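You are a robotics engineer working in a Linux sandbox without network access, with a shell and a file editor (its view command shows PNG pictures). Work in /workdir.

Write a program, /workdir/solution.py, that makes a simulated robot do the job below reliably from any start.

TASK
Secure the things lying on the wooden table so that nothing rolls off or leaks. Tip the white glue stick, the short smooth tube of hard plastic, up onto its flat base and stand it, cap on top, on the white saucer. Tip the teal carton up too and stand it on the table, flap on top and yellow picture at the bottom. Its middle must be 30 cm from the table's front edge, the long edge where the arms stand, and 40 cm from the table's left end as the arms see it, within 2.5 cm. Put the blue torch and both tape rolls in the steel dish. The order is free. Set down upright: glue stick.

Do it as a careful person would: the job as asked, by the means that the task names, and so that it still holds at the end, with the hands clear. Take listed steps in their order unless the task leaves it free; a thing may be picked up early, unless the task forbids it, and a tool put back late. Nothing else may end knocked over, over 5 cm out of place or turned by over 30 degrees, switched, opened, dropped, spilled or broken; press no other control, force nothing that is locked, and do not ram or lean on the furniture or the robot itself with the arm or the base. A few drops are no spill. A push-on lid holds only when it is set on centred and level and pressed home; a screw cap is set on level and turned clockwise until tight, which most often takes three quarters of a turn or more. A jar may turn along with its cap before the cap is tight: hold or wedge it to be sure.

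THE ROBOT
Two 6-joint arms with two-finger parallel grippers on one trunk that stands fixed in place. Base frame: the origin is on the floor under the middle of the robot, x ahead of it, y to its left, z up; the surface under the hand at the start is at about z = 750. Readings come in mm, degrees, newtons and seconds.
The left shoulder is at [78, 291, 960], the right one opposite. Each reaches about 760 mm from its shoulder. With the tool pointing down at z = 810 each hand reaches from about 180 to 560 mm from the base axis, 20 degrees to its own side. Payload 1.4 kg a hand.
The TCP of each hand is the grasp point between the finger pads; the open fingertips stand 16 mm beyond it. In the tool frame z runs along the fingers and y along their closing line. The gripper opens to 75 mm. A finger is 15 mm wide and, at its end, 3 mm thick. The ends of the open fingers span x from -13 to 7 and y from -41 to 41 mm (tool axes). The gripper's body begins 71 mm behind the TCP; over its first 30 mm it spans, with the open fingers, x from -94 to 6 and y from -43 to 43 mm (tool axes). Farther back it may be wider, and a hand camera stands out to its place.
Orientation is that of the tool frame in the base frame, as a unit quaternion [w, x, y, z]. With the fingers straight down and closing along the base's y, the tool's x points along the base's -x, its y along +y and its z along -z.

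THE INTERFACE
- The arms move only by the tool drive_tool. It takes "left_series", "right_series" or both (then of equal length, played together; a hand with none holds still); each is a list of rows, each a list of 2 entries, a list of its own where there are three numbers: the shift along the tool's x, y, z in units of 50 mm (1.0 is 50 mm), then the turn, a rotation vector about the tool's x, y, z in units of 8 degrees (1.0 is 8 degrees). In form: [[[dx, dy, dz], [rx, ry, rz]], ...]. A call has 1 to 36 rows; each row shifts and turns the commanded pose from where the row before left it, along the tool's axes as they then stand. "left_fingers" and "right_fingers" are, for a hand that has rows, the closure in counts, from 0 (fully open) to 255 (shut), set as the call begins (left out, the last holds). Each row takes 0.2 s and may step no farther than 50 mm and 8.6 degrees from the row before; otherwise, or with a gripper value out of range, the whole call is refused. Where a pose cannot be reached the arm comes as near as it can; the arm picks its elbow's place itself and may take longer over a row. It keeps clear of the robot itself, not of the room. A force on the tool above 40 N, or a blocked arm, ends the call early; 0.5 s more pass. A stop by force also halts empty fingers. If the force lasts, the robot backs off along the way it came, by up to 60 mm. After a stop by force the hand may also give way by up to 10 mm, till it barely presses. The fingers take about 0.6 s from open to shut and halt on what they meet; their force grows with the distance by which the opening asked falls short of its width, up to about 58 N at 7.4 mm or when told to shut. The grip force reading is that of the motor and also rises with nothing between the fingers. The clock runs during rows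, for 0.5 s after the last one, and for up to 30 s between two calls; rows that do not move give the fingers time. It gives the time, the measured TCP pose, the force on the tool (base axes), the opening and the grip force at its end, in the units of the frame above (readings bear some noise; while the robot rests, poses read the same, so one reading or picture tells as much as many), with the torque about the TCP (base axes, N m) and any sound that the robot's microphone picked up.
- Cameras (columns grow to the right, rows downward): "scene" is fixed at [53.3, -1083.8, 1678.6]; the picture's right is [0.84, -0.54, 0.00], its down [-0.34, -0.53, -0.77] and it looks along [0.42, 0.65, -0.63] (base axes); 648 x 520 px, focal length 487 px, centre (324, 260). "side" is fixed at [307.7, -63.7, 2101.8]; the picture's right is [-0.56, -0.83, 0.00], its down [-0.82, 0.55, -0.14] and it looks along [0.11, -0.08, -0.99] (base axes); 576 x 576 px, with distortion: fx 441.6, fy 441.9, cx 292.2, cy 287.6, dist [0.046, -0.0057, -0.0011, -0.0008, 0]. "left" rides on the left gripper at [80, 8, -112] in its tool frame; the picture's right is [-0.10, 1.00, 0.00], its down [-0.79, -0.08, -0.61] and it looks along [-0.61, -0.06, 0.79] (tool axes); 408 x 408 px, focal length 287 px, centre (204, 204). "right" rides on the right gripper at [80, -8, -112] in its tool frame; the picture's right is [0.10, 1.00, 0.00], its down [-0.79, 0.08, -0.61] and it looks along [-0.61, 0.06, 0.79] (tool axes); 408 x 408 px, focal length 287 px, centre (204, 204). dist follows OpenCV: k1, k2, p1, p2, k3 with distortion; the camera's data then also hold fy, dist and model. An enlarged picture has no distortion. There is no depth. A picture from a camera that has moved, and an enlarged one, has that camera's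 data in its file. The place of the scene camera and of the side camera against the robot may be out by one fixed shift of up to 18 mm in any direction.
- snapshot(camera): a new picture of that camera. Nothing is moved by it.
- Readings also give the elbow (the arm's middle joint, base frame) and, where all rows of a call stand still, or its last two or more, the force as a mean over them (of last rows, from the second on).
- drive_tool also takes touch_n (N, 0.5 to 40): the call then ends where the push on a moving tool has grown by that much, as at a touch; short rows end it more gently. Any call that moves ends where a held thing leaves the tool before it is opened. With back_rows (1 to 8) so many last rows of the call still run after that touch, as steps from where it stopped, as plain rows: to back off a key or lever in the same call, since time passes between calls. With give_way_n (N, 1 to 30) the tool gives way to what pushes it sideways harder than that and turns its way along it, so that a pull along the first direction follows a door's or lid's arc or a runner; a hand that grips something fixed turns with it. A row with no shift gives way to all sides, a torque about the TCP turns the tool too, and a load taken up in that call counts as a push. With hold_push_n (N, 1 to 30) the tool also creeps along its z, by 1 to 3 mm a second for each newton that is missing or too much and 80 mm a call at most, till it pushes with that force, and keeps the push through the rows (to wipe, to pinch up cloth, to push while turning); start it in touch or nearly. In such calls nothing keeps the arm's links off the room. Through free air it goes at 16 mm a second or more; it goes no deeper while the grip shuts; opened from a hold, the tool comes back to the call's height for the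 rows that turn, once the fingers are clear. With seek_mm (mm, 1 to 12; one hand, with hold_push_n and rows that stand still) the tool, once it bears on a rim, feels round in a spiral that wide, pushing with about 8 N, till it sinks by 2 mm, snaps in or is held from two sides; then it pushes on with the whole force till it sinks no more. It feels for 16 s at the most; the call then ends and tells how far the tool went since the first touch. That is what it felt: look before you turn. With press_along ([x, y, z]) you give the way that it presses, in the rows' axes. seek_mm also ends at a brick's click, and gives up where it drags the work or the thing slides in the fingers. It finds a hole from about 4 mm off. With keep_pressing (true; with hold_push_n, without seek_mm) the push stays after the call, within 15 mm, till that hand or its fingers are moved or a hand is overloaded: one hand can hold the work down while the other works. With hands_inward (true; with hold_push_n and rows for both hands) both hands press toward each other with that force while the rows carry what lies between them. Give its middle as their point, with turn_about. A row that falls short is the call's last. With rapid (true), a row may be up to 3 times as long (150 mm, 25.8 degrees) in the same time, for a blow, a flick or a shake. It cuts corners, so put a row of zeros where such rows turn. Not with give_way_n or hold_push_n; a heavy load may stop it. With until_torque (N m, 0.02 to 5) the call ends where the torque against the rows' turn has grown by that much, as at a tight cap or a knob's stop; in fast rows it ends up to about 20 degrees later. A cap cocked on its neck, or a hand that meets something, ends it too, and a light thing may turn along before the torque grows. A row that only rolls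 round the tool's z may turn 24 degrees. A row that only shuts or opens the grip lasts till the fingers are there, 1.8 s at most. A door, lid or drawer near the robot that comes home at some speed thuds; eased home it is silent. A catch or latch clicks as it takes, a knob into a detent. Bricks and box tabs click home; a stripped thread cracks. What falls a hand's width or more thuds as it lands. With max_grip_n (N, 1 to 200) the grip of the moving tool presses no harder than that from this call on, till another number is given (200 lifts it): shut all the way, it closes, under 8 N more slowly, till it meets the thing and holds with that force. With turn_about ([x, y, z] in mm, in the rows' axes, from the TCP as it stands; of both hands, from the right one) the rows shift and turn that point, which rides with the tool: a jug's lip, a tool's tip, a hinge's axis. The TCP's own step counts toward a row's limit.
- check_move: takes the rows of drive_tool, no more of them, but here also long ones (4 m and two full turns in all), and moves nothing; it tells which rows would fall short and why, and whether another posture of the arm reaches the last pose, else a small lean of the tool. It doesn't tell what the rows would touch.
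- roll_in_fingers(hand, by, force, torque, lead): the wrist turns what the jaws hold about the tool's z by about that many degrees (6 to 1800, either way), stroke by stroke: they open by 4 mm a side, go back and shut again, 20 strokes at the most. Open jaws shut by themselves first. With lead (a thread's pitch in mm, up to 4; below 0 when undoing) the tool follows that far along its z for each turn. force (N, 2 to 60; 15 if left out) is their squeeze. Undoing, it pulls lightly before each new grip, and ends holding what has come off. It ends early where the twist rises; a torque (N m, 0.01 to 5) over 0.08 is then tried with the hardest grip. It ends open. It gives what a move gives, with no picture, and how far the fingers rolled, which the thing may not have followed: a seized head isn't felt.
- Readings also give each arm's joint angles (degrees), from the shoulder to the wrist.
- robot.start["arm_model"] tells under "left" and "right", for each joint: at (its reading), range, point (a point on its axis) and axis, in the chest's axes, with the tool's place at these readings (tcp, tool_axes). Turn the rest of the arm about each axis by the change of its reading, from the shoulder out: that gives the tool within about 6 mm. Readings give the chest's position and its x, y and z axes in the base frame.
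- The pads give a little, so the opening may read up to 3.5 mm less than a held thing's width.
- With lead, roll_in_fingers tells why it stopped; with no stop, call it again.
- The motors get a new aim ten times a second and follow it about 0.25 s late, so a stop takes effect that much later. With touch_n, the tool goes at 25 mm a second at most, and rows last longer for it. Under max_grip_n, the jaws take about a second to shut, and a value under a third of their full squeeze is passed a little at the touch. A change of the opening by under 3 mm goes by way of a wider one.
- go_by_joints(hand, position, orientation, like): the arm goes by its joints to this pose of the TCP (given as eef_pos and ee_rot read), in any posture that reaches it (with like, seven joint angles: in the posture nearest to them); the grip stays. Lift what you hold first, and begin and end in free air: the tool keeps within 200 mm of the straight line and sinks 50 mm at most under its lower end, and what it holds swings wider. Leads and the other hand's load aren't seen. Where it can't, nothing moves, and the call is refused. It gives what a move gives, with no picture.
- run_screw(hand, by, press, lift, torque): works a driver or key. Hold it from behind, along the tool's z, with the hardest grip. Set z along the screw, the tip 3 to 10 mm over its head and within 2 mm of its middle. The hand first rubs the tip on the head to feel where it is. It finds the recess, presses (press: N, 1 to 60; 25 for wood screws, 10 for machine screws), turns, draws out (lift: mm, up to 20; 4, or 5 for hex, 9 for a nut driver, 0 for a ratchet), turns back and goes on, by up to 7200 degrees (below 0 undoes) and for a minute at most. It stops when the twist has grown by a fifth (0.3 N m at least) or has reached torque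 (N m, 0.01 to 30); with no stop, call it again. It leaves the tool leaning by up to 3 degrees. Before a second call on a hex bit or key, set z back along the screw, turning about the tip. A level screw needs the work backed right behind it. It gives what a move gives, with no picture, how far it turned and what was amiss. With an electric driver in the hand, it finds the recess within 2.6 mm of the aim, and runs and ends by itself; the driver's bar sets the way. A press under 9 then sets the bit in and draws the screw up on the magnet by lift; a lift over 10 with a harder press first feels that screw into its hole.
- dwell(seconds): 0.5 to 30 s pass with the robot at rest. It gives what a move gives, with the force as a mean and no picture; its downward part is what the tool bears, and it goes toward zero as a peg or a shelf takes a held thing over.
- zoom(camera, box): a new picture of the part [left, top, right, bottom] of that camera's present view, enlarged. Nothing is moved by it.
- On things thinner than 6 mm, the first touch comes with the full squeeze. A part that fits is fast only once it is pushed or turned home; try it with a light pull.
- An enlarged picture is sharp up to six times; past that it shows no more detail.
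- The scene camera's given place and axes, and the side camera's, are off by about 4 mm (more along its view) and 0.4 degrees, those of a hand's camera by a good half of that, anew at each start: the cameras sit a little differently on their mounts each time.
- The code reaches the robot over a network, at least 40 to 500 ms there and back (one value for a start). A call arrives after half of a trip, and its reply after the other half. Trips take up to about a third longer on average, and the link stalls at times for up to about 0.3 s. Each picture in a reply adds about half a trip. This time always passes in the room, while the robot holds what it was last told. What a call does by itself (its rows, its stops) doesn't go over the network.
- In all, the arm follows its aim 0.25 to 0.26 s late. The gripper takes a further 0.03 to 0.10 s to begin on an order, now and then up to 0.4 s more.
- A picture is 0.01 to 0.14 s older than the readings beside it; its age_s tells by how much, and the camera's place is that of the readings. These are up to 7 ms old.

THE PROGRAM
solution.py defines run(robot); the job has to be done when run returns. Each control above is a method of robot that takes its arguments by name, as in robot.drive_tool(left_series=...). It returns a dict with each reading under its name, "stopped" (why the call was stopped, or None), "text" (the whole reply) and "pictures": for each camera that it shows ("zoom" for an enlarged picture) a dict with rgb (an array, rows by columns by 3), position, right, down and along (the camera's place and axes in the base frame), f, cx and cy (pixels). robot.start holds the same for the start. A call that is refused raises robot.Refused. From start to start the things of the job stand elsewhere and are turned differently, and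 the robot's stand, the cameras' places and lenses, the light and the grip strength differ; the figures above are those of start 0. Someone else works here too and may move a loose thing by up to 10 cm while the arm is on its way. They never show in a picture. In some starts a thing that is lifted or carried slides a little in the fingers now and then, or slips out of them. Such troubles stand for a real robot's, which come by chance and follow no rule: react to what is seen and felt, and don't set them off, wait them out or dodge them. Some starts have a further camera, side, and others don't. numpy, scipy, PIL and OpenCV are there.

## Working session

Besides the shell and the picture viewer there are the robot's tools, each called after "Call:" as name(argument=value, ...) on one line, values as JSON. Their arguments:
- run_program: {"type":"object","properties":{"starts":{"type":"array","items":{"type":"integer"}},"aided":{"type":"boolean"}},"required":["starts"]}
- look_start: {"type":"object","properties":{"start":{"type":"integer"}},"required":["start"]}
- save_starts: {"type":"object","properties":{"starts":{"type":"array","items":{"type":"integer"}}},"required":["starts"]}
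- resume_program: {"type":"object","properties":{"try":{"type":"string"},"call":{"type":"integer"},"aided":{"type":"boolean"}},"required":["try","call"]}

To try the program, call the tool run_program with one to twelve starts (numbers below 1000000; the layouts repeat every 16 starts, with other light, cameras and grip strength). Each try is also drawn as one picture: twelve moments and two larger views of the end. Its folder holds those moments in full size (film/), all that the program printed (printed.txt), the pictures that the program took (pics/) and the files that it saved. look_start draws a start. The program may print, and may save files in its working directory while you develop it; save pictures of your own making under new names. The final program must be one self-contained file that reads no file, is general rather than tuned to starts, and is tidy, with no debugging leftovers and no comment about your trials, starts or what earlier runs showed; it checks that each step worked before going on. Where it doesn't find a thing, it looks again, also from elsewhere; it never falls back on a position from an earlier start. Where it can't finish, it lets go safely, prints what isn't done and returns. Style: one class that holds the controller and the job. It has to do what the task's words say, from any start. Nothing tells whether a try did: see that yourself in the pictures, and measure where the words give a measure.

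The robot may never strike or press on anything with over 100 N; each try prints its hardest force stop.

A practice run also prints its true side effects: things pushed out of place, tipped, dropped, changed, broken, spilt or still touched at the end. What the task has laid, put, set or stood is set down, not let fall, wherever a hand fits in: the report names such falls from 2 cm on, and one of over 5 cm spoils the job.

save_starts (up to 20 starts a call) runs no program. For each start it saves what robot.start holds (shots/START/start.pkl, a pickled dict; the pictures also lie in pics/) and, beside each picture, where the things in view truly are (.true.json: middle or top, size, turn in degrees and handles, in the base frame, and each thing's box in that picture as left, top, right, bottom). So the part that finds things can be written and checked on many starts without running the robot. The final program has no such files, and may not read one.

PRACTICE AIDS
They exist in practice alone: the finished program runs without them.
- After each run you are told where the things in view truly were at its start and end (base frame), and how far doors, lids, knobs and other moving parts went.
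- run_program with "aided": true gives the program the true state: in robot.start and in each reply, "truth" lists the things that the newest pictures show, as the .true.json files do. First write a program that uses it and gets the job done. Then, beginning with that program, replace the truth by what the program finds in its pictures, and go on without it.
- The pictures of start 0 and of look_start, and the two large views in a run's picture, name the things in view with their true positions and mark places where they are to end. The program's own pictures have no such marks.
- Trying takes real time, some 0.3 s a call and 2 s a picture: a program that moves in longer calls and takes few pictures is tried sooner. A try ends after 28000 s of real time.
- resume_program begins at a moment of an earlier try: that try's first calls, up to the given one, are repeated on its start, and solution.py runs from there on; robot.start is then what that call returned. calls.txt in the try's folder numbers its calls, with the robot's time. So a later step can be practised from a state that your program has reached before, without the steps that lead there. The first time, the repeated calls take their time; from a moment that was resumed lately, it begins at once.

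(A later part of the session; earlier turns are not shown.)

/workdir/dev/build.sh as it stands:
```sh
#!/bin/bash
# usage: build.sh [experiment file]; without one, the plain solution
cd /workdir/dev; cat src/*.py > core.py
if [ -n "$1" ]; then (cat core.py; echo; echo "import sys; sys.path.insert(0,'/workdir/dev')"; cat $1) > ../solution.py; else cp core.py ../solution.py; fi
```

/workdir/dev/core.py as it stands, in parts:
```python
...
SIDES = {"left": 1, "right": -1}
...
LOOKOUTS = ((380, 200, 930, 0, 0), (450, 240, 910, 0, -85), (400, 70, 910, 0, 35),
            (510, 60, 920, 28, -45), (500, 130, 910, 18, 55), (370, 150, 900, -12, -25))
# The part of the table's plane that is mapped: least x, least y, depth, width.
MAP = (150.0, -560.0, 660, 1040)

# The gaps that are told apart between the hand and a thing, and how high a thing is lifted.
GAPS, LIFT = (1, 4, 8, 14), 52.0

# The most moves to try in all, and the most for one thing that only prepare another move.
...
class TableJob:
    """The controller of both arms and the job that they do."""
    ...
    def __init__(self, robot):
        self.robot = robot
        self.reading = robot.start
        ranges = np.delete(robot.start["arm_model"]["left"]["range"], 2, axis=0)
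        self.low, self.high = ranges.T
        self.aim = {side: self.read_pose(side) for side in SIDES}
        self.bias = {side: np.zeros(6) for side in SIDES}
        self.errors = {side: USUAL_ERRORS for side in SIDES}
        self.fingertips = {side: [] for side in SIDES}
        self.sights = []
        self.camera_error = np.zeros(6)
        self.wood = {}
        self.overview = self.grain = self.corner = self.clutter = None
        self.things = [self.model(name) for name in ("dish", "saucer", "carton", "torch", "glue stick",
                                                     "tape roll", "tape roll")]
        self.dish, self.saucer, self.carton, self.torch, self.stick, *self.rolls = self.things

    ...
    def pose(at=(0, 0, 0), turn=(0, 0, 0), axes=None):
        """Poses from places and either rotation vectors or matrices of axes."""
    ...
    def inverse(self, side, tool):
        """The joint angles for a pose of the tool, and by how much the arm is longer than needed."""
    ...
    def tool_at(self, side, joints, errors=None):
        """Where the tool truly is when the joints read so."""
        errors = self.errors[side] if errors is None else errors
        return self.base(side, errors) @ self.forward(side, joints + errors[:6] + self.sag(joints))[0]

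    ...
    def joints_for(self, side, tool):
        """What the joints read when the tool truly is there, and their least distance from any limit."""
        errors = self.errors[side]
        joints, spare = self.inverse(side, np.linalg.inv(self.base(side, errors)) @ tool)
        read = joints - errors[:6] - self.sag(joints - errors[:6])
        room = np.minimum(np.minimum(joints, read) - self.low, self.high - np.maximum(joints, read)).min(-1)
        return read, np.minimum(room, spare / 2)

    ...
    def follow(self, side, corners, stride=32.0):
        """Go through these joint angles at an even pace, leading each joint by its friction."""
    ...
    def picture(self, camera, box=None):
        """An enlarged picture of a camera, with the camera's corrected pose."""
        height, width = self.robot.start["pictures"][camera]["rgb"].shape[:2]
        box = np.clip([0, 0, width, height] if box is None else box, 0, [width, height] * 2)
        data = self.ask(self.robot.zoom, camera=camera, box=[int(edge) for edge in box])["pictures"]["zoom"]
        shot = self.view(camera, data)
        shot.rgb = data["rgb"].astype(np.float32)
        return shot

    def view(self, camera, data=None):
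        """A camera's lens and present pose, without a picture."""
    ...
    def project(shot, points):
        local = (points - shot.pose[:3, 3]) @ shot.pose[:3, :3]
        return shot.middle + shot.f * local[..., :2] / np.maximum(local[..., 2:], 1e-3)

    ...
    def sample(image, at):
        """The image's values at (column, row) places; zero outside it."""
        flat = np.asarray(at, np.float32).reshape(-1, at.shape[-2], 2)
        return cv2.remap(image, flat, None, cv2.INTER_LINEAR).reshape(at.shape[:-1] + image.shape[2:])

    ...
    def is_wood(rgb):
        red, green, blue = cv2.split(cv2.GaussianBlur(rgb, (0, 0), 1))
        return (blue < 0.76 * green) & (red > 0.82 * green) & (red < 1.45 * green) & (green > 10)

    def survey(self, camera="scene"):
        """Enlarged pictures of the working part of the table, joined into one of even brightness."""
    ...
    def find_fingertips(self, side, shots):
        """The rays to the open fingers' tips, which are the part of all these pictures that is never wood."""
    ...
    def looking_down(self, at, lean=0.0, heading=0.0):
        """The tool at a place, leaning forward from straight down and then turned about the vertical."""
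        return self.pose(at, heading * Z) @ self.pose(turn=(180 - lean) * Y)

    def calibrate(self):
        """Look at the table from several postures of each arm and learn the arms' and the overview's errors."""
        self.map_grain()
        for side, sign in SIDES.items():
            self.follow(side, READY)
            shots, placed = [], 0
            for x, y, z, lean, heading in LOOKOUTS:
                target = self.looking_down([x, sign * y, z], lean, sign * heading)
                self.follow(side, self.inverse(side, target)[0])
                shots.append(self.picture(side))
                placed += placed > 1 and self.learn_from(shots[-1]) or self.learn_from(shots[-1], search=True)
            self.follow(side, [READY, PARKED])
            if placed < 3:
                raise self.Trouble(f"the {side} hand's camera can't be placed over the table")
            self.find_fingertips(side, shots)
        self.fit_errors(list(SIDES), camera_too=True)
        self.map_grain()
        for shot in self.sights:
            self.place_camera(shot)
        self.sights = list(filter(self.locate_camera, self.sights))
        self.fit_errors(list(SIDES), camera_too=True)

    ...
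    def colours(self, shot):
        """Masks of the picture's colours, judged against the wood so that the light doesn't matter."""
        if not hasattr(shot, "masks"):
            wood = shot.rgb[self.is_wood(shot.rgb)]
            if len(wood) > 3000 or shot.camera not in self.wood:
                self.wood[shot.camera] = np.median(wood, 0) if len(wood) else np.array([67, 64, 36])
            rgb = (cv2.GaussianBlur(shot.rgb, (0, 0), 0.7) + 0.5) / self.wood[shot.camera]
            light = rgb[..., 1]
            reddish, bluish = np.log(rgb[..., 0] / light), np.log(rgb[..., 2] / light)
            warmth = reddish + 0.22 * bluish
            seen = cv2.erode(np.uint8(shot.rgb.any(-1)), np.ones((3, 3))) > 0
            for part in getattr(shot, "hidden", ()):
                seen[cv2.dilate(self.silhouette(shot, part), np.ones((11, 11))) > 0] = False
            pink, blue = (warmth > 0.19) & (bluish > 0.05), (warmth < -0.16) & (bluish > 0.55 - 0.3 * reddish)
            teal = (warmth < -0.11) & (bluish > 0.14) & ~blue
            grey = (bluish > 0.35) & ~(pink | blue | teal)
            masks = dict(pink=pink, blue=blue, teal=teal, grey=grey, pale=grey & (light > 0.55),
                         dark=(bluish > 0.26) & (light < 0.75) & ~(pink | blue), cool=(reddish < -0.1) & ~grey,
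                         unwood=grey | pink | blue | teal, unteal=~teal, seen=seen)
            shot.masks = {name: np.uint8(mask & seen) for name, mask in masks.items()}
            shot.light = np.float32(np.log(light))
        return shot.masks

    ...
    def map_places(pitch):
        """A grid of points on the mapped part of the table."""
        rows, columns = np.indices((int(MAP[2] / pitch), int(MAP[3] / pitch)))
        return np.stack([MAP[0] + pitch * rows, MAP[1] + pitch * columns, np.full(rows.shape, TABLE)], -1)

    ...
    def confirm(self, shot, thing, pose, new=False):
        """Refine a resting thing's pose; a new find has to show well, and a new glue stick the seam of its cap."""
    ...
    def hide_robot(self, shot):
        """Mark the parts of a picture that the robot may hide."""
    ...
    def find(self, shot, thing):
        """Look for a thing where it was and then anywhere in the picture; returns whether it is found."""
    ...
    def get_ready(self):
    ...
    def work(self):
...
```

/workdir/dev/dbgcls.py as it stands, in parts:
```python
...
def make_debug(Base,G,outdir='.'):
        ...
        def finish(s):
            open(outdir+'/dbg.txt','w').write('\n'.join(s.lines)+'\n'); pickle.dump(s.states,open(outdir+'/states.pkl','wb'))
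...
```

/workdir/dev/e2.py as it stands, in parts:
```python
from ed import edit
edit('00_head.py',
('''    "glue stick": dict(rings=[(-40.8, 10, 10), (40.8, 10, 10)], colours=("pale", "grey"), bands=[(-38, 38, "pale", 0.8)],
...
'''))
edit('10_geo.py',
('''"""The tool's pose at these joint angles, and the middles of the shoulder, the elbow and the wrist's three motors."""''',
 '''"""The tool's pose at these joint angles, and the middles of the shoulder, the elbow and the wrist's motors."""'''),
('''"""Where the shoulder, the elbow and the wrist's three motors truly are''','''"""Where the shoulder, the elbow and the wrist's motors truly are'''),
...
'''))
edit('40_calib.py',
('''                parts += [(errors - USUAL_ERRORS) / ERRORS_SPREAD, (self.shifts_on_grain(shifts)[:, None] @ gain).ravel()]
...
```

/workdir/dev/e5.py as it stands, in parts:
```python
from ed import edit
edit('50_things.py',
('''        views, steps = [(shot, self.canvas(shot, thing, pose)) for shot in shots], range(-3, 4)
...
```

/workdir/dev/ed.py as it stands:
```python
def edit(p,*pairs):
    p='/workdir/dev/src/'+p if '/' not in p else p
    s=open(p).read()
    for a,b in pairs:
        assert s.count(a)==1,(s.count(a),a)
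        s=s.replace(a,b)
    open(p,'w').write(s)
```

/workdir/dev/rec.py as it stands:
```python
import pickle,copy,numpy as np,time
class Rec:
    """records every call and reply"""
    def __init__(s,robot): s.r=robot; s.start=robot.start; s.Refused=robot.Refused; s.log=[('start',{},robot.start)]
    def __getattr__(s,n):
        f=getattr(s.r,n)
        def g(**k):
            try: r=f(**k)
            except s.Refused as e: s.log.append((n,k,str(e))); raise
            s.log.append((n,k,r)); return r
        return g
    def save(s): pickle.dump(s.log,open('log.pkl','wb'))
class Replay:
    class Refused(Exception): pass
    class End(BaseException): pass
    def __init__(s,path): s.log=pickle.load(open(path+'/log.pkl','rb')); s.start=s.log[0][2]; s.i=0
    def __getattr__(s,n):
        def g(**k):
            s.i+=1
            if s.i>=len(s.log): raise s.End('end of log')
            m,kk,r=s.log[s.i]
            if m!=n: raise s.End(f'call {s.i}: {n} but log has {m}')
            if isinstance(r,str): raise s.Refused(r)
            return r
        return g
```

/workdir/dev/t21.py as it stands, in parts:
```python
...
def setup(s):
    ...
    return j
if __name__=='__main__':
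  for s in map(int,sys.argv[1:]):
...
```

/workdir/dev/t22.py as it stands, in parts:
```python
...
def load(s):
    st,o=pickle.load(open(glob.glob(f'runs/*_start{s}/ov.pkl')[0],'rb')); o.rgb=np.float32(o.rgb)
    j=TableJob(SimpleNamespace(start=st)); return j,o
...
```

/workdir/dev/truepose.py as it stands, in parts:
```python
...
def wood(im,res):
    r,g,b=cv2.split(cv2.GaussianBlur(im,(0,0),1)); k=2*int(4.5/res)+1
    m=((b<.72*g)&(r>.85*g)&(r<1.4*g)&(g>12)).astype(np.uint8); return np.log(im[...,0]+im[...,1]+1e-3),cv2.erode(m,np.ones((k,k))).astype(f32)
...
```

```bash
cd /workdir; ls shots | wc -l; cat > dev/t90.py <<'EOF'
import glob,cv2,numpy as np,pickle
rows=[]
for f in sorted(glob.glob('shots/*/start.pkl')):
    d=pickle.load(open(f,'rb'))
    for c in('scene','left','right'):
        im=cv2.GaussianBlur(d['pictures'][c]['rgb'].astype(np.float32),(0,0),1)+0.5
        r,b=np.log(im[...,0]/im[...,1]),np.log(im[...,2]/im[...,1])
        m=(b<-0.25)&(r-b>0.4)&(im[...,1]>10)&(abs(r)<0.7)
        w=(im[...,2]<0.76*im[...,1])&(im[...,0]>0.82*im[...,1])&(im[...,0]<1.45*im[...,1])&(im[...,1]>10)
        rows.append((f.split('/')[1],c,*np.exp(np.percentile(r[m],[5,50,95])).round(2),*np.exp(np.percentile(b[m],[5,50,95])).round(2),int(np.median(im[...,1][m])),round(m.mean(),2),round((w&m).sum()/m.sum(),2)))
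print(len(rows))
for k in(3,6,8,10):
    rows.sort(key=lambda r:r[k]); print('by',k)
    for r in rows[:5]+rows[-5:]: print(*r)
EOF
python3 dev/t90.py; df -h /workdir | tail -1; ls runs/*/log.pkl | wc -l
```

```text
76
228
by 3
41 left 0.92 0.93 0.95 0.55 0.59 0.62 87 0.28 1.0
20 right 0.94 0.95 0.98 0.57 0.61 0.63 89 0.32 1.0
45 right 0.94 0.95 0.98 0.55 0.6 0.63 82 0.26 1.0
900006 scene 0.94 0.96 0.99 0.54 0.6 0.64 71 0.12 1.0
22 right 0.97 0.98 1.01 0.52 0.58 0.63 69 0.32 1.0
30 scene 1.1 1.12 1.15 0.47 0.52 0.56 69 0.36 1.0
44 scene 1.09 1.12 1.15 0.46 0.51 0.56 62 0.23 1.0
25 left 1.1 1.13 1.16 0.49 0.54 0.62 75 0.45 1.0
9 scene 1.13 1.17 1.2 0.49 0.55 0.68 70 0.23 1.0
278506 left 1.38 1.45 1.5 0.4 0.45 0.72 72 0.58 0.53
by 6
278506 left 1.38 1.45 1.5 0.4 0.45 0.72 72 0.58 0.53
20 scene 1.01 1.04 1.09 0.41 0.51 0.63 38 0.25 1.0
44 scene 1.09 1.12 1.15 0.46 0.51 0.56 62 0.23 1.0
30 scene 1.1 1.12 1.15 0.47 0.52 0.56 69 0.36 1.0
3014 scene 1.02 1.04 1.07 0.48 0.53 0.57 63 0.29 1.0
38 right 0.98 1.0 1.02 0.55 0.6 0.65 90 0.39 1.0
0 right 1.01 1.03 1.06 0.55 0.6 0.66 90 0.44 1.0
43 scene 1.03 1.05 1.09 0.51 0.6 0.68 62 0.17 1.0
20 right 0.94 0.95 0.98 0.57 0.61 0.63 89 0.32 1.0
38 scene 1.0 1.01 1.03 0.54 0.61 0.66 71 0.16 1.0
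by 8
20 scene 1.01 1.04 1.09 0.41 0.51 0.63 38 0.25 1.0
278506 scene 0.99 1.02 1.05 0.47 0.54 0.63 53 0.24 1.0
19 scene 0.98 1.0 1.02 0.5 0.55 0.63 57 0.34 1.0
3 scene 1.02 1.04 1.07 0.49 0.55 0.64 58 0.38 1.0
4 scene 1.02 1.04 1.07 0.5 0.55 0.66 58 0.3 1.0
27 left 1.02 1.03 1.06 0.53 0.58 0.63 95 0.42 1.0
3003 right 1.01 1.03 1.05 0.53 0.58 0.64 95 0.33 1.0
13 right 1.02 1.04 1.07 0.54 0.58 0.65 97 0.4 1.0
8 right 1.02 1.03 1.06 0.55 0.58 0.66 100 0.47 1.0
37 left 1.03 1.05 1.07 0.53 0.58 0.63 101 0.42 1.0
by 10
278506 left 1.38 1.45 1.5 0.4 0.45 0.72 72 0.58 0.53
20 scene 1.01 1.04 1.09 0.41 0.51 0.63 38 0.25 1.0
278506 scene 0.99 1.02 1.05 0.47 0.54 0.63 53 0.24 1.0
19 scene 0.98 1.0 1.02 0.5 0.55 0.63 57 0.34 1.0
3 scene 1.02 1.04 1.07 0.49 0.55 0.64 58 0.38 1.0
27 left 1.02 1.03 1.06 0.53 0.58 0.63 95 0.42 1.0
3003 right 1.01 1.03 1.05 0.53 0.58 0.64 95 0.33 1.0
13 right 1.02 1.04 1.07 0.54 0.58 0.65 97 0.4 1.0
8 right 1.02 1.03 1.06 0.55 0.58 0.66 100 0.47 1.0
37 left 1.03 1.05 1.07 0.53 0.58 0.63 101 0.42 1.0
/dev/vda        252G  6.0G   76G   8% /
31
```

Call:
save_starts(starts=[3020,3021,3022,3023,3024,3025,3026,3027,3028,3029,3030,3031,3032,3033,3034,3035,3036,3037,3038,3039])

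```text
shots/3020: start.pkl, pics/000_scene.true.json, pics/000_right.true.json, pics/000_left.true.json, pics/000_side.true.json
shots/3021: start.pkl, pics/000_scene.true.json, pics/000_right.true.json, pics/000_left.true.json, pics/000_side.true.json
shots/3022: start.pkl, pics/000_scene.true.json, pics/000_right.true.json, pics/000_left.true.json, pics/000_side.true.json
shots/3023: start.pkl, pics/000_scene.true.json, pics/000_right.true.json, pics/000_left.true.json, pics/000_side.true.json
shots/3024: start.pkl, pics/000_scene.true.json, pics/000_right.true.json, pics/000_left.true.json, pics/000_side.true.json
shots/3025: start.pkl, pics/000_scene.true.json, pics/000_right.true.json, pics/000_left.true.json, pics/000_side.true.json
shots/3026: start.pkl, pics/000_scene.true.json, pics/000_right.true.json, pics/000_left.true.json, pics/000_side.true.json
shots/3027: start.pkl, pics/000_scene.true.json, pics/000_right.true.json, pics/000_left.true.json, pics/000_side.true.json
shots/3028: start.pkl, pics/000_scene.true.json, pics/000_right.true.json, pics/000_left.true.json, pics/000_side.true.json
shots/3029: start.pkl, pics/000_scene.true.json, pics/000_right.true.json, pics/000_left.true.json, pics/000_side.true.json
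shots/3030: start.pkl, pics/000_scene.true.json, pics/000_right.true.json, pics/000_left.true.json, pics/000_side.true.json
shots/3031: start.pkl, pics/000_scene.true.json, pics/000_right.true.json, pics/000_left.true.json, pics/000_side.true.json
shots/3032: start.pkl, pics/000_scene.true.json, pics/000_right.true.json, pics/000_left.true.json, pics/000_side.true.json
shots/3033: start.pkl, pics/000_scene.true.json, pics/000_right.true.json, pics/000_left.true.json, pics/000_side.true.json
shots/3034: start.pkl, pics/000_scene.true.json, pics/000_right.true.json, pics/000_left.true.json, pics/000_side.true.json
shots/3035: start.pkl, pics/000_scene.true.json, pics/000_right.true.json, pics/000_left.true.json, pics/000_side.true.json
shots/3036: start.pkl, pics/000_scene.true.json, pics/000_right.true.json, pics/000_left.true.json, pics/000_side.true.json
shots/3037: start.pkl, pics/000_scene.true.json, pics/000_right.true.json, pics/000_left.true.json, pics/000_side.true.json
shots/3038: start.pkl, pics/000_scene.true.json, pics/000_right.true.json, pics/000_left.true.json, pics/000_side.true.json
shots/3039: start.pkl, pics/000_scene.true.json, pics/000_right.true.json, pics/000_left.true.json, pics/000_side.true.json
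```

Call:
save_starts(starts=[3040,3041,3042,3043,3044,3045,3046,3047,3048,3049,3050,3051,3052,3053,3054,3055,3056,3057,3058,3059])

```text
shots/3040: start.pkl, pics/000_scene.true.json, pics/000_right.true.json, pics/000_left.true.json, pics/000_side.true.json
shots/3041: start.pkl, pics/000_scene.true.json, pics/000_right.true.json, pics/000_left.true.json, pics/000_side.true.json
shots/3042: start.pkl, pics/000_scene.true.json, pics/000_right.true.json, pics/000_left.true.json, pics/000_side.true.json
shots/3043: start.pkl, pics/000_scene.true.json, pics/000_right.true.json, pics/000_left.true.json, pics/000_side.true.json
shots/3044: start.pkl, pics/000_scene.true.json, pics/000_right.true.json, pics/000_left.true.json, pics/000_side.true.json
shots/3045: start.pkl, pics/000_scene.true.json, pics/000_right.true.json, pics/000_left.true.json, pics/000_side.true.json
shots/3046: start.pkl, pics/000_scene.true.json, pics/000_right.true.json, pics/000_left.true.json, pics/000_side.true.json
shots/3047: start.pkl, pics/000_scene.true.json, pics/000_right.true.json, pics/000_left.true.json, pics/000_side.true.json
shots/3048: start.pkl, pics/000_scene.true.json, pics/000_right.true.json, pics/000_left.true.json, pics/000_side.true.json
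shots/3049: start.pkl, pics/000_scene.true.json, pics/000_right.true.json, pics/000_left.true.json, pics/000_side.true.json
shots/3050: start.pkl, pics/000_scene.true.json, pics/000_right.true.json, pics/000_left.true.json, pics/000_side.true.json
shots/3051: start.pkl, pics/000_scene.true.json, pics/000_right.true.json, pics/000_left.true.json, pics/000_side.true.json
shots/3052: start.pkl, pics/000_scene.true.json, pics/000_right.true.json, pics/000_left.true.json, pics/000_side.true.json
shots/3053: start.pkl, pics/000_scene.true.json, pics/000_right.true.json, pics/000_left.true.json, pics/000_side.true.json
shots/3054: start.pkl, pics/000_scene.true.json, pics/000_right.true.json, pics/000_left.true.json, pics/000_side.true.json
shots/3055: start.pkl, pics/000_scene.true.json, pics/000_right.true.json, pics/000_left.true.json, pics/000_side.true.json
shots/3056: start.pkl, pics/000_scene.true.json, pics/000_right.true.json, pics/000_left.true.json, pics/000_side.true.json
shots/3057: start.pkl, pics/000_scene.true.json, pics/000_right.true.json, pics/000_left.true.json, pics/000_side.true.json
shots/3058: start.pkl, pics/000_scene.true.json, pics/000_right.true.json, pics/000_left.true.json, pics/000_side.true.json
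shots/3059: start.pkl, pics/000_scene.true.json, pics/000_right.true.json, pics/000_left.true.json, pics/000_side.true.json
```

Call:
save_starts(starts=[3060,3061,3062,3063,3064,3065,3066,3067,3068,3069,3070,3071,3072,3073,3074,3075,3076,3077,3078,3079])

```text
shots/3060: start.pkl, pics/000_scene.true.json, pics/000_right.true.json, pics/000_left.true.json, pics/000_side.true.json
shots/3061: start.pkl, pics/000_scene.true.json, pics/000_right.true.json, pics/000_left.true.json, pics/000_side.true.json
shots/3062: start.pkl, pics/000_scene.true.json, pics/000_right.true.json, pics/000_left.true.json, pics/000_side.true.json
shots/3063: start.pkl, pics/000_scene.true.json, pics/000_right.true.json, pics/000_left.true.json, pics/000_side.true.json
shots/3064: start.pkl, pics/000_scene.true.json, pics/000_right.true.json, pics/000_left.true.json, pics/000_side.true.json
shots/3065: start.pkl, pics/000_scene.true.json, pics/000_right.true.json, pics/000_left.true.json, pics/000_side.true.json
shots/3066: start.pkl, pics/000_scene.true.json, pics/000_right.true.json, pics/000_left.true.json, pics/000_side.true.json
shots/3067: start.pkl, pics/000_scene.true.json, pics/000_right.true.json, pics/000_left.true.json, pics/000_side.true.json
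shots/3068: start.pkl, pics/000_scene.true.json, pics/000_right.true.json, pics/000_left.true.json, pics/000_side.true.json
shots/3069: start.pkl, pics/000_scene.true.json, pics/000_right.true.json, pics/000_left.true.json, pics/000_side.true.json
shots/3070: start.pkl, pics/000_scene.true.json, pics/000_right.true.json, pics/000_left.true.json, pics/000_side.true.json
shots/3071: start.pkl, pics/000_scene.true.json, pics/000_right.true.json, pics/000_left.true.json, pics/000_side.true.json
shots/3072: start.pkl, pics/000_scene.true.json, pics/000_right.true.json, pics/000_left.true.json, pics/000_side.true.json
shots/3073: start.pkl, pics/000_scene.true.json, pics/000_right.true.json, pics/000_left.true.json, pics/000_side.true.json
shots/3074: start.pkl, pics/000_scene.true.json, pics/000_right.true.json, pics/000_left.true.json, pics/000_side.true.json
shots/3075: start.pkl, pics/000_scene.true.json, pics/000_right.true.json, pics/000_left.true.json, pics/000_side.true.json
shots/3076: start.pkl, pics/000_scene.true.json, pics/000_right.true.json, pics/000_left.true.json, pics/000_side.true.json
shots/3077: start.pkl, pics/000_scene.true.json, pics/000_right.true.json, pics/000_left.true.json, pics/000_side.true.json
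shots/3078: start.pkl, pics/000_scene.true.json, pics/000_right.true.json, pics/000_left.true.json, pics/000_side.true.json
shots/3079: start.pkl, pics/000_scene.true.json, pics/000_right.true.json, pics/000_left.true.json, pics/000_side.true.json
```

```bash
cd /workdir; cat > dev/t91.py <<'EOF'
import glob,cv2,numpy as np,pickle,sys
sys.path.insert(0,'dev')
from core import *
rows=[]
for f in sorted(glob.glob('shots/*/start.pkl')):
    d=pickle.load(open(f,'rb')); j=TableJob(SimpleNamespace(start=d))
    for c in('scene','left','right'):
        im=d['pictures'][c]['rgb'].astype(np.float32)
        P=j.map_places(6)[12:80,30:140]; px=j.sample(cv2.GaussianBlur(im,(0,0),1),j.project(j.view(c),P)).reshape(-1,3); px=px[px.any(1)]
        y=px@[1,1,-2]; w=np.median(px[y>=np.percentile(y,70)],0)
        sm=cv2.GaussianBlur(im,(0,0),1.5)/w; m=(abs(np.log(sm[...,0]/(sm[...,1]+1e-3)+1e-3))<0.08)&(abs(np.log(sm[...,2]/(sm[...,1]+1e-3)+1e-3))<0.15)&(sm[...,1]>0.5)
        m=cv2.erode(np.uint8(m),np.ones((9,9)))>0
        g=im.mean(-1); hp=cv2.filter2D(g,-1,np.array([[1,-2,1],[-2,4,-2],[1,-2,1]],np.float32))/6
        ch=im[...,0]/w[0]-im[...,1]/w[1]; ch=ch-cv2.GaussianBlur(ch,(0,0),3)
        gr=lambda a:np.hypot(*np.gradient(a)); g1,g2=gr(g),gr(cv2.GaussianBlur(g,(0,0),2)); e=g2>np.percentile(g2,98.5)
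        rows.append((f.split('/')[1],c,round(w[0]/w[1],2),round(w[2]/w[1],2),int(w[1]),round(float(hp[m].std()/w[1]*100),2),round(float(ch[m].std()*100),2),round(float(np.percentile((g1/(g2+1e-6))[e],90)),2),len(px),round(m.mean(),2),d['pictures'][c]['f']))
print(len(rows))
for k,n in((2,'red'),(3,'blue'),(4,'bright'),(5,'noise'),(6,'chroma noise'),(7,'sharp'),(8,'n'),(9,'wood share')):
    rows.sort(key=lambda r:r[k]); print('by',n,'median',rows[len(rows)//2][k])
    for r in rows[:4]+(rows[-4:] if k<8 else []): print('  ',*r)
EOF
python3 dev/t91.py
```

```text
408
by red median 1.04
   41 left 0.93 0.59 95 0.83 0.74 3.71 3589 0.25 287.1
   3055 left 0.94 0.59 75 0.85 0.9 3.14 5033 0.35 287.1
   20 right 0.95 0.61 94 0.69 0.73 2.93 6545 0.34 287.1
   45 right 0.95 0.61 91 0.74 0.75 3.59 6557 0.3 287.1
   3051 scene 1.13 0.54 80 0.99 0.82 4.2 7480 0.15 714.3
   3076 left 1.13 0.51 84 0.74 0.77 2.8 3731 0.33 287.1
   9 scene 1.16 0.57 74 0.98 0.89 3.41 7480 0.13 448.1
   278506 left 1.44 0.46 81 0.8 0.86 3.2 4948 0.39 287.1
by blue median 0.56
   278506 left 1.44 0.46 81 0.8 0.86 3.2 4948 0.39 287.1
   3039 left 1.02 0.49 86 0.78 0.77 3.44 3752 0.36 287.1
   44 scene 1.12 0.51 63 2.15 1.05 4.34 7480 0.17 478.3
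   3076 left 1.13 0.51 84 0.74 0.77 2.8 3731 0.33 287.1
   3067 scene 0.99 0.62 78 0.98 0.85 3.91 7480 0.14 714.3
   7 scene 1.02 0.62 83 0.9 0.8 3.76 7480 0.14 714.3
   900006 scene 0.95 0.63 85 1.22 0.81 4.34 7480 0.12 714.3
   38 scene 1.0 0.64 81 1.94 0.83 4.65 7480 0.12 424.4
by bright median 85
   20 scene 1.04 0.52 42 1.5 1.47 3.38 7480 0.13 714.3
   3073 scene 0.96 0.57 59 1.19 1.11 3.67 7480 0.13 714.3
   278506 scene 1.02 0.55 60 1.06 1.07 3.14 7480 0.16 714.3
   4 scene 1.04 0.54 61 1.08 1.04 3.04 7480 0.2 554.0
   3038 right 1.03 0.57 109 0.77 0.63 3.99 5851 0.31 287.1
   37 left 1.05 0.57 109 0.75 0.64 3.47 5030 0.3 287.1
   8 right 1.03 0.57 111 0.69 0.61 2.94 4772 0.37 287.1
   3042 right 1.03 0.57 121 0.7 0.57 2.81 4760 0.37 287.1
by noise median 0.8
   3058 left 1.04 0.57 108 0.63 0.63 2.95 5994 0.3 287.1
   3078 left 0.98 0.58 99 0.65 0.68 2.66 4782 0.26 287.1
   3052 left 1.04 0.56 100 0.65 0.66 2.48 4820 0.27 287.1
   3033 left 1.02 0.57 103 0.65 0.65 2.45 4932 0.24 287.1
   777777 scene 0.98 0.56 62 1.98 1.09 4.49 7480 0.19 510.3
   3024 scene 1.02 0.56 64 2.06 1.03 4.26 7480 0.16 480.2
   44 scene 1.12 0.51 63 2.15 1.05 4.34 7480 0.17 478.3
   30002 scene 1.07 0.54 63 2.18 1.05 4.33 7480 0.17 482.0
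by chroma noise median 0.78
   3042 right 1.03 0.57 121 0.7 0.57 2.81 4760 0.37 287.1
   8 right 1.03 0.57 111 0.69 0.61 2.94 4772 0.37 287.1
   3058 left 1.04 0.57 108 0.63 0.63 2.95 5994 0.3 287.1
   3038 left 1.05 0.57 106 0.69 0.63 2.35 3611 0.27 287.1
   278506 scene 1.02 0.55 60 1.06 1.07 3.14 7480 0.16 714.3
   777777 scene 0.98 0.56 62 1.98 1.09 4.49 7480 0.19 510.3
   3073 scene 0.96 0.57 59 1.19 1.11 3.67 7480 0.13 714.3
   20 scene 1.04 0.52 42 1.5 1.47 3.38 7480 0.13 714.3
by sharp median 3.33
   3019 left 1.03 0.57 93 0.72 0.69 2.02 3246 0.33 287.1
   26 right 1.03 0.55 90 0.74 0.71 2.09 5743 0.36 287.1
   3053 left 1.06 0.56 96 0.68 0.68 2.14 4017 0.32 287.1
   35 left 1.08 0.55 78 0.79 0.81 2.14 3815 0.28 287.1
   3003 scene 1.03 0.59 79 1.16 0.83 4.64 7480 0.14 714.3
   38 scene 1.0 0.64 81 1.94 0.83 4.65 7480 0.12 424.4
   500004 right 1.04 0.58 97 0.93 0.7 4.8 6535 0.34 287.1
   777777 right 1.06 0.55 82 0.97 0.81 4.94 6536 0.36 287.1
by n median 6381
   3001 left 1.02 0.58 101 0.7 0.65 2.24 2936 0.3 287.1
   3012 left 1.05 0.56 89 0.87 0.75 3.62 3088 0.34 287.1
   47 left 1.02 0.56 85 0.74 0.77 2.85 3127 0.37 287.1
   25 left 1.12 0.53 81 0.98 0.84 4.18 3225 0.33 287.1
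by wood share median 0.27
   3010 scene 1.06 0.56 76 1.25 0.86 4.4 7480 0.09 714.3
   3047 scene 1.08 0.61 75 0.94 0.87 3.21 7480 0.1 414.1
   43 scene 1.05 0.57 66 1.06 0.96 3.47 7480 0.1 714.3
   3032 scene 1.03 0.6 81 0.93 0.81 3.43 7480 0.11 714.3
```

```bash
cd /workdir/dev; cat > e8.py <<'EOF'
from ed import edit
edit('00_head.py',
('''MAP = (150.0, -560.0, 660, 1040)
''','''MAP = (150.0, -560.0, 660, 1040)

# The wood's colour in a picture that has no colour cast.
WOOD = np.array([67.0, 64.0, 36.0])
'''),
('''        self.wood = {}
''','''        self.gains = {camera: self.balance(camera) for camera in ("scene", *SIDES)}
        self.wood = dict.fromkeys(self.gains, WOOD)
'''))
edit('30_pictures.py',
('''        shot.rgb = data["rgb"].astype(np.float32)
        return shot
''','''        shot.rgb = np.float32(data["rgb"] * self.gains[camera])
        return shot

    def balance(self, camera):
        """The gains that take out a camera's colour cast, from the yellowest part of what it sees of the table."""
        rgb = cv2.GaussianBlur(np.float32(self.robot.start["pictures"][camera]["rgb"]), (0, 0), 1)
        colours = self.sample(rgb, self.project(self.view(camera), self.map_places(6)))
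        colours = colours[colours.any(-1)]
        yellowness = colours[:, :2].sum(1) / (colours[:, 2] + 10)
        gains = WOOD / np.median(colours[yellowness >= np.percentile(yellowness, 75)], 0)
        return gains / gains[1]
'''))
edit('50_things.py',
('''            if len(wood) > 3000 or shot.camera not in self.wood:
                self.wood[shot.camera] = np.median(wood, 0) if len(wood) else np.array([67, 64, 36])
''','''            if len(wood) > 3000:
                self.wood[shot.camera] = np.median(wood, 0)
'''))
edit('40_calib.py',
('''            for x, y, z, lean, heading in LOOKOUTS:
                target = self.looking_down([x, sign * y, z], lean, sign * heading)
''','''            for aside, (x, y, z, lean, heading) in product((0, 50), LOOKOUTS):
                if aside and placed > 3:
                    break
                target = self.looking_down([x, sign * (y - aside), z], lean, sign * heading)
'''))
EOF
PYTHONPATH=. python3 e8.py && ./build.sh && awk 'length>120' core.py; cd ..; cat > dev/t92.py <<'EOF'
import glob,pickle,sys
sys.path.insert(0,'dev')
from core import *
R=[]
for f in sorted(glob.glob('shots/*/start.pkl')):
    d=pickle.load(open(f,'rb')); j=TableJob(SimpleNamespace(start=d))
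    for c in j.gains:
        im=np.float32(d['pictures'][c]['rgb']*j.gains[c]); P=j.project(j.view(c),j.map_places(6)[12:80,30:140])
        m=j.sample(np.float32(j.is_wood(im)),P)>0.99; w=np.median(j.sample(im,P)[m],0); R.append((w[0]/w[1],w[2]/w[1],*j.gains[c][::2],m.mean()))
print(np.percentile(R,[0,1,50,99,100],axis=0).round(3))
for side,sign in SIDES.items():
    for aside in(0,50):
        print(side,[round(float(j.joints_for(side,j.looking_down([x,sign*(y-aside),z],l,sign*h))[1]),1) for x,y,z,l,h in LOOKOUTS])
EOF
python3 dev/t92.py; ls runs/*/log.pkl
```

```text
runs/006_start37/log.pkl
runs/015_start3/log.pkl
runs/015_start6/log.pkl
runs/015_start8/log.pkl
runs/015_start9/log.pkl
runs/018_start104/log.pkl
runs/029_start130/log.pkl
runs/039_start160/log.pkl
runs/039_start162/log.pkl
runs/039_start163/log.pkl
runs/039_start164/log.pkl
runs/039_start172/log.pkl
runs/039_start174/log.pkl
runs/040_start160/log.pkl
runs/040_start162/log.pkl
runs/040_start163/log.pkl
runs/040_start164/log.pkl
runs/040_start172/log.pkl
runs/040_start174/log.pkl
runs/041_start160/log.pkl
runs/041_start162/log.pkl
runs/041_start163/log.pkl
runs/041_start164/log.pkl
runs/041_start172/log.pkl
runs/041_start174/log.pkl
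runs/042_start160/log.pkl
runs/042_start162/log.pkl
runs/042_start163/log.pkl
runs/042_start164/log.pkl
runs/042_start172/log.pkl
runs/042_start174/log.pklTraceback (most recent call last):
  File "/workdir/dev/e8.py", line 2, in <module>
    edit('00_head.py',
    ~~~~^^^^^^^^^^^^^^
    ('''MAP = (150.0, -560.0, 660, 1040)
    ^^^^^^^^^^^^^^^^^^^^^^^^^^^^^^^^^^^^
    ...<7 lines>...
            self.wood = dict.fromkeys(self.gains, WOOD)
            ^^^^^^^^^^^^^^^^^^^^^^^^^^^^^^^^^^^^^^^^^^^
    '''))
    ^^^^^
  File "/workdir/dev/ed.py", line 5, in edit
    assert s.count(a)==1,(s.count(a),a)
           ^^^^^^^^^^^^^
AssertionError: (0, '        self.wood = {}\n')
Traceback (most recent call last):
  File "/workdir/dev/t92.py", line 7, in <module>
    for c in j.gains:
             ^^^^^^^
AttributeError: 'TableJob' object has no attribute 'gains'. Did you mean: 'gaps'?
```

```bash
cd /workdir/dev; python3 - <<'EOF'
s=open('e8.py').read()
s=s.replace("""'''),
('''        self.wood = {}""","""'''))
edit('10_geo.py',
('''        self.wood = {}""")
open('e8.py','w').write(s)
EOF
PYTHONPATH=. python3 e8.py && ./build.sh && awk 'length>120' core.py; cd ..; python3 dev/t92.py
```

```text
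[[1.029 0.55  0.716 0.931 0.24 ]
 [1.03  0.563 0.923 0.947 0.271]
 [1.043 0.576 0.999 1.024 0.477]
 [1.05  0.614 1.084 1.126 0.741]
 [1.054 0.623 1.12  1.266 0.762]]
left [18.9, 19.8, 16.8, 27.3, 12.6, 8.2]
left [17.2, 17.7, 12.0, 16.5, 2.8, 3.7]
right [18.9, 19.8, 16.8, 27.3, 12.6, 8.2]
right [17.2, 17.7, 12.0, 16.5, 2.8, 3.7]
```

```bash
cd /workdir; python3 - <<'EOF'
import sys; sys.path.insert(0,'dev')
from t21 import *
j=setup(1)
for d in [(0,40,0),(-20,40,0),(20,-30,0),(0,-30,20),(10,40,20),(0,0,40)]:
    print(d,[round(float(j.joints_for('left',j.looking_down(np.add([x,y,z],d),l,h))[1]),1) for x,y,z,l,h in LOOKOUTS])
EOF
cat > dev/t93.py <<'EOF'
import sys; sys.path.insert(0,'dev')
from core import *
from rec import Replay
import time,copy
np.set_printoptions(precision=1,suppress=True,linewidth=200)
rng=np.random.default_rng(0)
def deg(gain=(1,1,1),blur=0,noise=0):
    def f(im):
        im=np.float32(im)
        if blur: im=cv2.GaussianBlur(im,(0,0),blur)
        im=im*gain+rng.normal(size=im.shape[:2])[...,None]*noise+rng.normal(size=im.shape)*noise*0.5
        return np.uint8(np.clip(im+0.5,0,255))
    return f
I=deg()
CASES={'none':(I,I),'red/blue':(deg((1.45,1,.75)),deg((.7,1,1.35))),'blue/red':(deg((.7,1,1.35)),deg((1.45,1,.75))),
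 'dark scene':(deg((.4,)*3,0,.6),I),'dark hand':(I,deg((.35,)*3,0,.6)),'bright scene':(deg((1.9,)*3),I),'bright hand':(I,deg((1.7,)*3)),
 'blur scene':(deg(blur=1.3,noise=.7),I),'blur hand':(I,deg(blur=1.3,noise=.7)),'blur2 scene':(deg(blur=2.2,noise=.7),I),'blur2 hand':(I,deg(blur=2.2,noise=.7)),
 'noise scene':(deg(noise=3),I),'noise hand':(I,deg(noise=3))}
if __name__=='__main__':
  for run in sys.argv[1].split(','):
    ref=None
    for name,(fs,fh) in CASES.items():
        if sys.argv[2:] and name!='none' and not any(a in name for a in sys.argv[2:]): continue
        R=Replay('runs/'+run); R.log=R.log[:70]
        for n,k,r in R.log:
            if isinstance(r,dict):
                for c,p in r.get('pictures',{}).items(): p['rgb']=(fh if k.get('camera',c) in SIDES else fs)(p['rgb'])
        j=TableJob(R); msg=''; ms=[]
        try:
            j.get_ready(); ov=j.hide_robot(j.survey())
            for t in j.things:
                ok=j.find(ov,t); ms.append(round(float(j.confirm(ov,t,t.pose,True)[1]),2) if ok else None)
        except (Replay.End,j.Trouble) as e: msg=str(e)
        tool=[j.tool_at(s,np.array([10,30,90,50,90,0.]))[:3,3] for s in SIDES]
        cur=[None if t.pose is None else t.pose[:3,3] for t in j.things]
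        if ref is None: ref=(tool,cur,j.corner)
        e=[max(np.linalg.norm((c-t)-(c0-t0)) for t,t0 in zip(tool,ref[0])) for c,c0 in zip(cur,ref[1]) if c is not None and c0 is not None]
        print(run,name.ljust(13),[sum(s.camera==k for s in j.sights) for k in SIDES],[len(j.fingertips[k]) for k in SIDES],ms,'err %.1f'%max(e,default=-1),'corner',None if j.corner is None else (j.corner[:3,3]-tool[0])-(ref[2][:3,3]-ref[0][0]),msg,flush=True)
EOF
(python3 dev/t93.py 042_start160,042_start163 > /tmp/s0.txt 2>&1 & python3 dev/t93.py 042_start162,042_start174 > /tmp/s1.txt 2>&1; wait); cat /tmp/s0.txt /tmp/s1.txt | cut -c10-200
```

```text
(0, 40, 0) [19.7, 20.9, 19.4, 34.4, 17.6, 10.7]
(-20, 40, 0) [21.2, 23.0, 21.6, 42.8, 20.8, 13.2]
(20, -30, 0) [15.8, 15.7, 10.7, 13.0, -1.7, 1.9]
(0, -30, 20) [13.6, 14.3, 9.7, 16.8, 1.5, 1.5]
(10, 40, 20) [14.4, 15.3, 13.8, 25.7, 10.8, 5.1]
(0, 0, 40) [10.0, 11.0, 7.8, 18.2, 1.5, -0.4]
160 none          [6, 6] [2, 2] [0.94, 1.0, 0.97, 0.86, 0.99, 1.0, 1.0] err 0.0 corner [0. 0. 0.] 
160 red/blue      [6, 6] [2, 2] [0.9, 1.0, 0.97, 0.86, 1.0, 1.0, 1.0] err 0.7 corner [-0.3  0.7 -0.1] 
160 blue/red      [6, 6] [2, 2] [0.94, 1.0, 0.97, 0.88, 0.99, 1.0, 1.0] err 0.7 corner [-0.1 -0.5  0.1] 
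160 dark scene    [6, 6] [2, 2] [0.93, 1.0, 0.97, 0.85, 0.99, 1.0, 1.0] err 2.1 corner [ 0.5 -0.9  0.5] 
160 dark hand     [5, 6] [2, 2] [0.95, 1.0, 0.98, 0.89, 1.0, 1.0, 1.0] err 1.6 corner [-0.5 -0.5  0.4] 
160 bright scene  [6, 6] [2, 2] [0.93, 1.0, 0.97, 0.87, 1.0, 1.0, 1.0] err 0.9 corner [-0.3  0.9 -0.3] 
160 bright hand   [6, 6] [2, 2] [0.93, 1.0, 0.97, 0.86, 1.0, 1.0, 1.0] err 0.8 corner [ 0.4  1.1 -0.1] 
160 blur scene    [6, 6] [2, 2] [0.93, 0.99, 0.97, 0.89, 0.99, 1.0, 0.99] err 1.9 corner [-0.3 -0.5  0.1] 
160 blur hand     [5, 5] [2, 2] [0.93, 1.0, 0.97, 0.86, 1.0, 1.0, 1.0] err 1.3 corner [-0.6  0.8 -0.5] 
160 blur2 scene   [4, 6] [2, 2] [0.92, 0.93, 0.97, 0.87, None, 0.94, 0.98] err 2.7 corner [-0.6 -2.3  0.5] 
160 blur2 hand    [2, 0] [0, 0] [] err -1.0 corner None call 23: zoom but log has drive_tool
160 noise scene   [5, 5] [2, 2] [0.94, 1.0, 0.97, 0.86, 0.99, 1.0, 1.0] err 78.5 corner [-0.5 -0.4  0.3] 
160 noise hand    [3, 0] [0, 0] [] err -1.0 corner None call 23: zoom but log has drive_tool
163 none          [6, 6] [2, 2] [0.98, 1.0, 0.94, 0.94, 0.78, 0.84, 0.78] err 0.0 corner [0. 0. 0.] 
163 red/blue      [6, 6] [2, 2] [0.9, 1.0, 0.96, 0.94, 0.8, 0.84, 0.79] err 0.8 corner [0.2 0.5 0.1] 
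163 blue/red      [6, 6] [2, 2] [0.91, 1.0, 0.94, 0.94, None, 0.8, 0.73] err 1.4 corner [ 0.1  0.9 -0. ] 
163 dark scene    [6, 6] [2, 2] [0.97, 1.0, 0.95, 0.91, 0.8, 0.85, None] err 2.9 corner [-0.2  1.4 -0. ] 
163 dark hand     [6, 5] [2, 2] [0.98, 0.99, 0.98, 0.91, None, 0.88, None] err 1.7 corner [ 0.  -1.8  0.6] 
163 bright scene  [6, 6] [2, 2] [0.98, 1.0, 0.96, 0.93, 0.8, 0.87, 0.71] err 0.6 corner [0.2 0.5 0.1] 
163 bright hand   [6, 6] [2, 2] [0.96, 1.0, 0.94, 0.93, 0.78, 0.81, 0.72] err 1.0 corner [0.  0.8 0.1] 
163 blur scene    [6, 6] [2, 2] [0.98, 1.0, 0.91, 0.95, 0.78, 0.89, 0.81] err 1.5 corner [0.7 1.3 0.4] 
163 blur hand     [6, 6] [2, 2] [0.97, 1.0, 0.97, 0.94, 0.79, 0.87, None] err 1.2 corner [0.4 1.1 0. ] 
163 blur2 scene   [6, 6] [2, 2] [0.98, 1.0, 0.9, 0.94, None, 0.82, 0.72] err 2.1 corner [0.2 1.4 0.3] 
163 blur2 hand    [2, 0] [0, 0] [] err -1.0 corner None call 23: zoom but log has drive_tool
163 noise scene   [6, 6] [2, 2] [0.98, 1.0, 0.94, 0.92, 0.77, 0.88, None] err 0.7 corner [ 0.5 -0.2  0.4] 
163 noise hand    [6, 3] [2, 0] [] err -1.0 corner None call 38: drive_tool but log has zoom
162 none          [6, 6] [2, 2] [0.93, 1.0, 0.92, 0.82, 1.0, 1.0, 0.98] err 0.0 corner [0. 0. 0.] 
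162 red/blue      [6, 6] [2, 2] [0.92, 1.0, 0.92, 0.81, 0.99, 0.99, 0.98] err 160.3 corner [0.3 0.2 0. ] 
162 blue/red      [6, 6] [2, 2] [0.92, 1.0, 0.92, 0.83, 0.99, 1.0, 0.98] err 160.0 corner [0.4 0.1 0.1] 
162 dark scene    [6, 6] [2, 2] [0.93, 1.0, 0.92, 0.8, 0.99, 0.99, 0.97] err 160.0 corner [ 0.5 -0.3  0.4] 
162 dark hand     [5, 6] [2, 2] [0.91, 1.0, 0.92, 0.83, 0.99, 1.0, 0.98] err 1.3 corner [ 0.   0.6 -0.2] 
162 bright scene  [6, 6] [2, 2] [0.92, 1.0, 0.92, 0.84, 0.99, 0.97, 0.95] err 160.8 corner [ 0.5  0.4 -0.1] 
162 bright hand   [6, 6] [2, 2] [0.92, 1.0, 0.93, 0.84, 0.99, 0.96, 0.95] err 160.8 corner [ 0.1  0.3 -0. ] 
162 blur scene    [6, 6] [2, 2] [0.92, 0.99, 0.96, 0.84, 0.99, 1.0, 0.99] err 1.2 corner [ 0.6  1.4 -0.1] 
162 blur hand     [5, 6] [2, 2] [0.93, 1.0, 0.93, 0.84, 0.99, 0.96, 0.95] err 160.8 corner [-0.2  0.9 -0.2] 
162 blur2 scene   [5, 6] [2, 2] [0.87, 0.9, 0.95, 0.78, 0.83, 0.89, 0.82] err 3.0 corner [ 1.1  3.1 -0.6] 
162 blur2 hand    [1, 0] [0, 0] [] err -1.0 corner None call 23: zoom but log has drive_tool
162 noise scene   [6, 6] [2, 2] [0.93, 1.0, 0.92, 0.79, 0.99, 0.95, 0.95] err 0.7 corner [-0.  -0.4  0.1] 
162 noise hand    [2, 0] [0, 0] [] err -1.0 corner None call 23: zoom but log has drive_tool
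174 none          [5, 6] [2, 2] [0.89, 1.0, 0.92, 0.73, 0.98, 1.0, 0.99] err 0.0 corner [0. 0. 0.] 
174 red/blue      [5, 6] [2, 2] [0.88, 1.0, 0.89, 0.75, 0.99, 1.0, 0.98] err 1.4 corner [ 0.   0.8 -0.3] 
174 blue/red      [5, 6] [2, 2] [0.88, 1.0, 0.89, 0.74, 0.99, 1.0, 1.0] err 88.8 corner [-0.1  1.4 -0.3] 
174 dark scene    [5, 6] [2, 2] [0.89, 0.99, 0.91, 0.71, 0.97, 1.0, 0.99] err 88.4 corner [ 0.3 -0.5  0.1] 
174 dark hand     [4, 6] [2, 2] [0.88, 1.0, 0.9, 0.74, 0.99, 1.0, 1.0] err 1.0 corner [0.7 1.6 0.2] 
174 bright scene  [5, 6] [2, 2] [0.89, 1.0, 0.92, 0.74, 0.98, 1.0, 1.0] err 0.8 corner [0.1 0.1 0.1] 
174 bright hand   [5, 6] [2, 2] [0.89, 1.0, 0.91, 0.73, 0.98, 1.0, 1.0] err 0.9 corner [ 0.   0.4 -0.1] 
174 blur scene    [5, 6] [2, 2] [0.91, 1.0, 0.93, 0.74, 0.98, 1.0, 0.99] err 88.8 corner [-0.  -4.2  1.2] 
174 blur hand     [4, 5] [2, 2] [0.91, 1.0, 0.89, 0.73, 0.98, 1.0, 1.0] err 2.1 corner [-0.8 -0.3  0.3] 
174 blur2 scene   [3, 6] [2, 2] [0.85, 0.88, 0.95, 0.76, None, 0.89, 0.89] err 1.0 corner [-0.9 -0.7 -0.4] 
174 blur2 hand    [0, 0] [0, 0] [] err -1.0 corner None call 23: zoom but log has drive_tool
174 noise scene   [4, 6] [2, 2] [0.91, 1.0, 0.92, 0.72, 0.97, 1.0, 0.99] err 88.6 corner [ 0.9 -0.6  0.1] 
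174 noise hand    [0, 0] [0, 0] [] err -1.0 corner None call 23: zoom but log has drive_tool
```

```bash
cd /workdir/dev; cat > e9.py <<'EOF'
from ed import edit
edit('00_head.py',('WOOD = np.array([67.0, 64.0, 36.0])','WOOD = np.array([67.0, 64.0, 35.0])'))
edit('40_calib.py',
('''            for aside, (x, y, z, lean, heading) in product((0, 50), LOOKOUTS):
                if aside and placed > 3:
                    break
                target = self.looking_down([x, sign * (y - aside), z], lean, sign * heading)
                self.follow(side, self.inverse(side, target)[0])
                shots.append(self.picture(side))
''','''            # If too few pictures can be placed, sharper ones are taken from a little farther out.
            for again, (x, y, z, lean, heading) in product((False, True), LOOKOUTS):
                if again and placed > 3:
                    break
                target = self.looking_down([x, sign * (y + 30 * again), z], lean, sign * heading)
                self.follow(side, self.inverse(side, target)[0])
                shots.append(self.survey(side) if again else self.picture(side))
'''),
('self.find_fingertips(side, shots)\n        self.fit','self.find_fingertips(side, shots[:len(LOOKOUTS)])\n        self.fit'))
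EOF
PYTHONPATH=. python3 e9.py; cat > expC.py <<'EOF'
from rec import Rec
from dbgcls import make_debug
def run(robot):
    import traceback,os
    from t93 import deg,I
    cases=[('blur2 hand',I,deg(blur=2.2,noise=.7)),('noise hand',I,deg(noise=3)),('blue hand, red scene',deg((1.45,1,.75)),deg((.7,1,1.35))),('bright',deg((1.6,)*3),deg((1.6,)*3)),('blur both, dark',deg((.5,)*3,1.3,.6),deg((.5,)*3,1.3,.6))]
    name,fs,fh='real',I,I
    if TableJob(robot).gains['left'][0]>0.8:
        for case in range(40):
            try: os.mkdir(f'/tmp/case_{case}'); break
            except FileExistsError: pass
        name,fs,fh=cases[case%5]
    print('case',name)
    for c,p in robot.start['pictures'].items(): p['rgb']=(fh if c in SIDES else fs)(p['rgb'])
    class W:
        def __getattr__(s,n): return getattr(robot,n)
        def zoom(s,**k):
            r=robot.zoom(**k); p=r['pictures']['zoom']; p['rgb']=(fh if k['camera'] in SIDES else fs)(p['rgb']); return r
    R=Rec(W()); j=make_debug(TableJob,globals())(R)
    try: j.work()
    except Exception: print(traceback.format_exc()[-900:])
    finally: R.save(); j.finish()
EOF
./build.sh expC.py; awk 'length>120' core.py; rm -rf /tmp/case_* ../runs/039_*/log.pkl ../runs/040_*/log.pkl
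```

```text
(no output)
```

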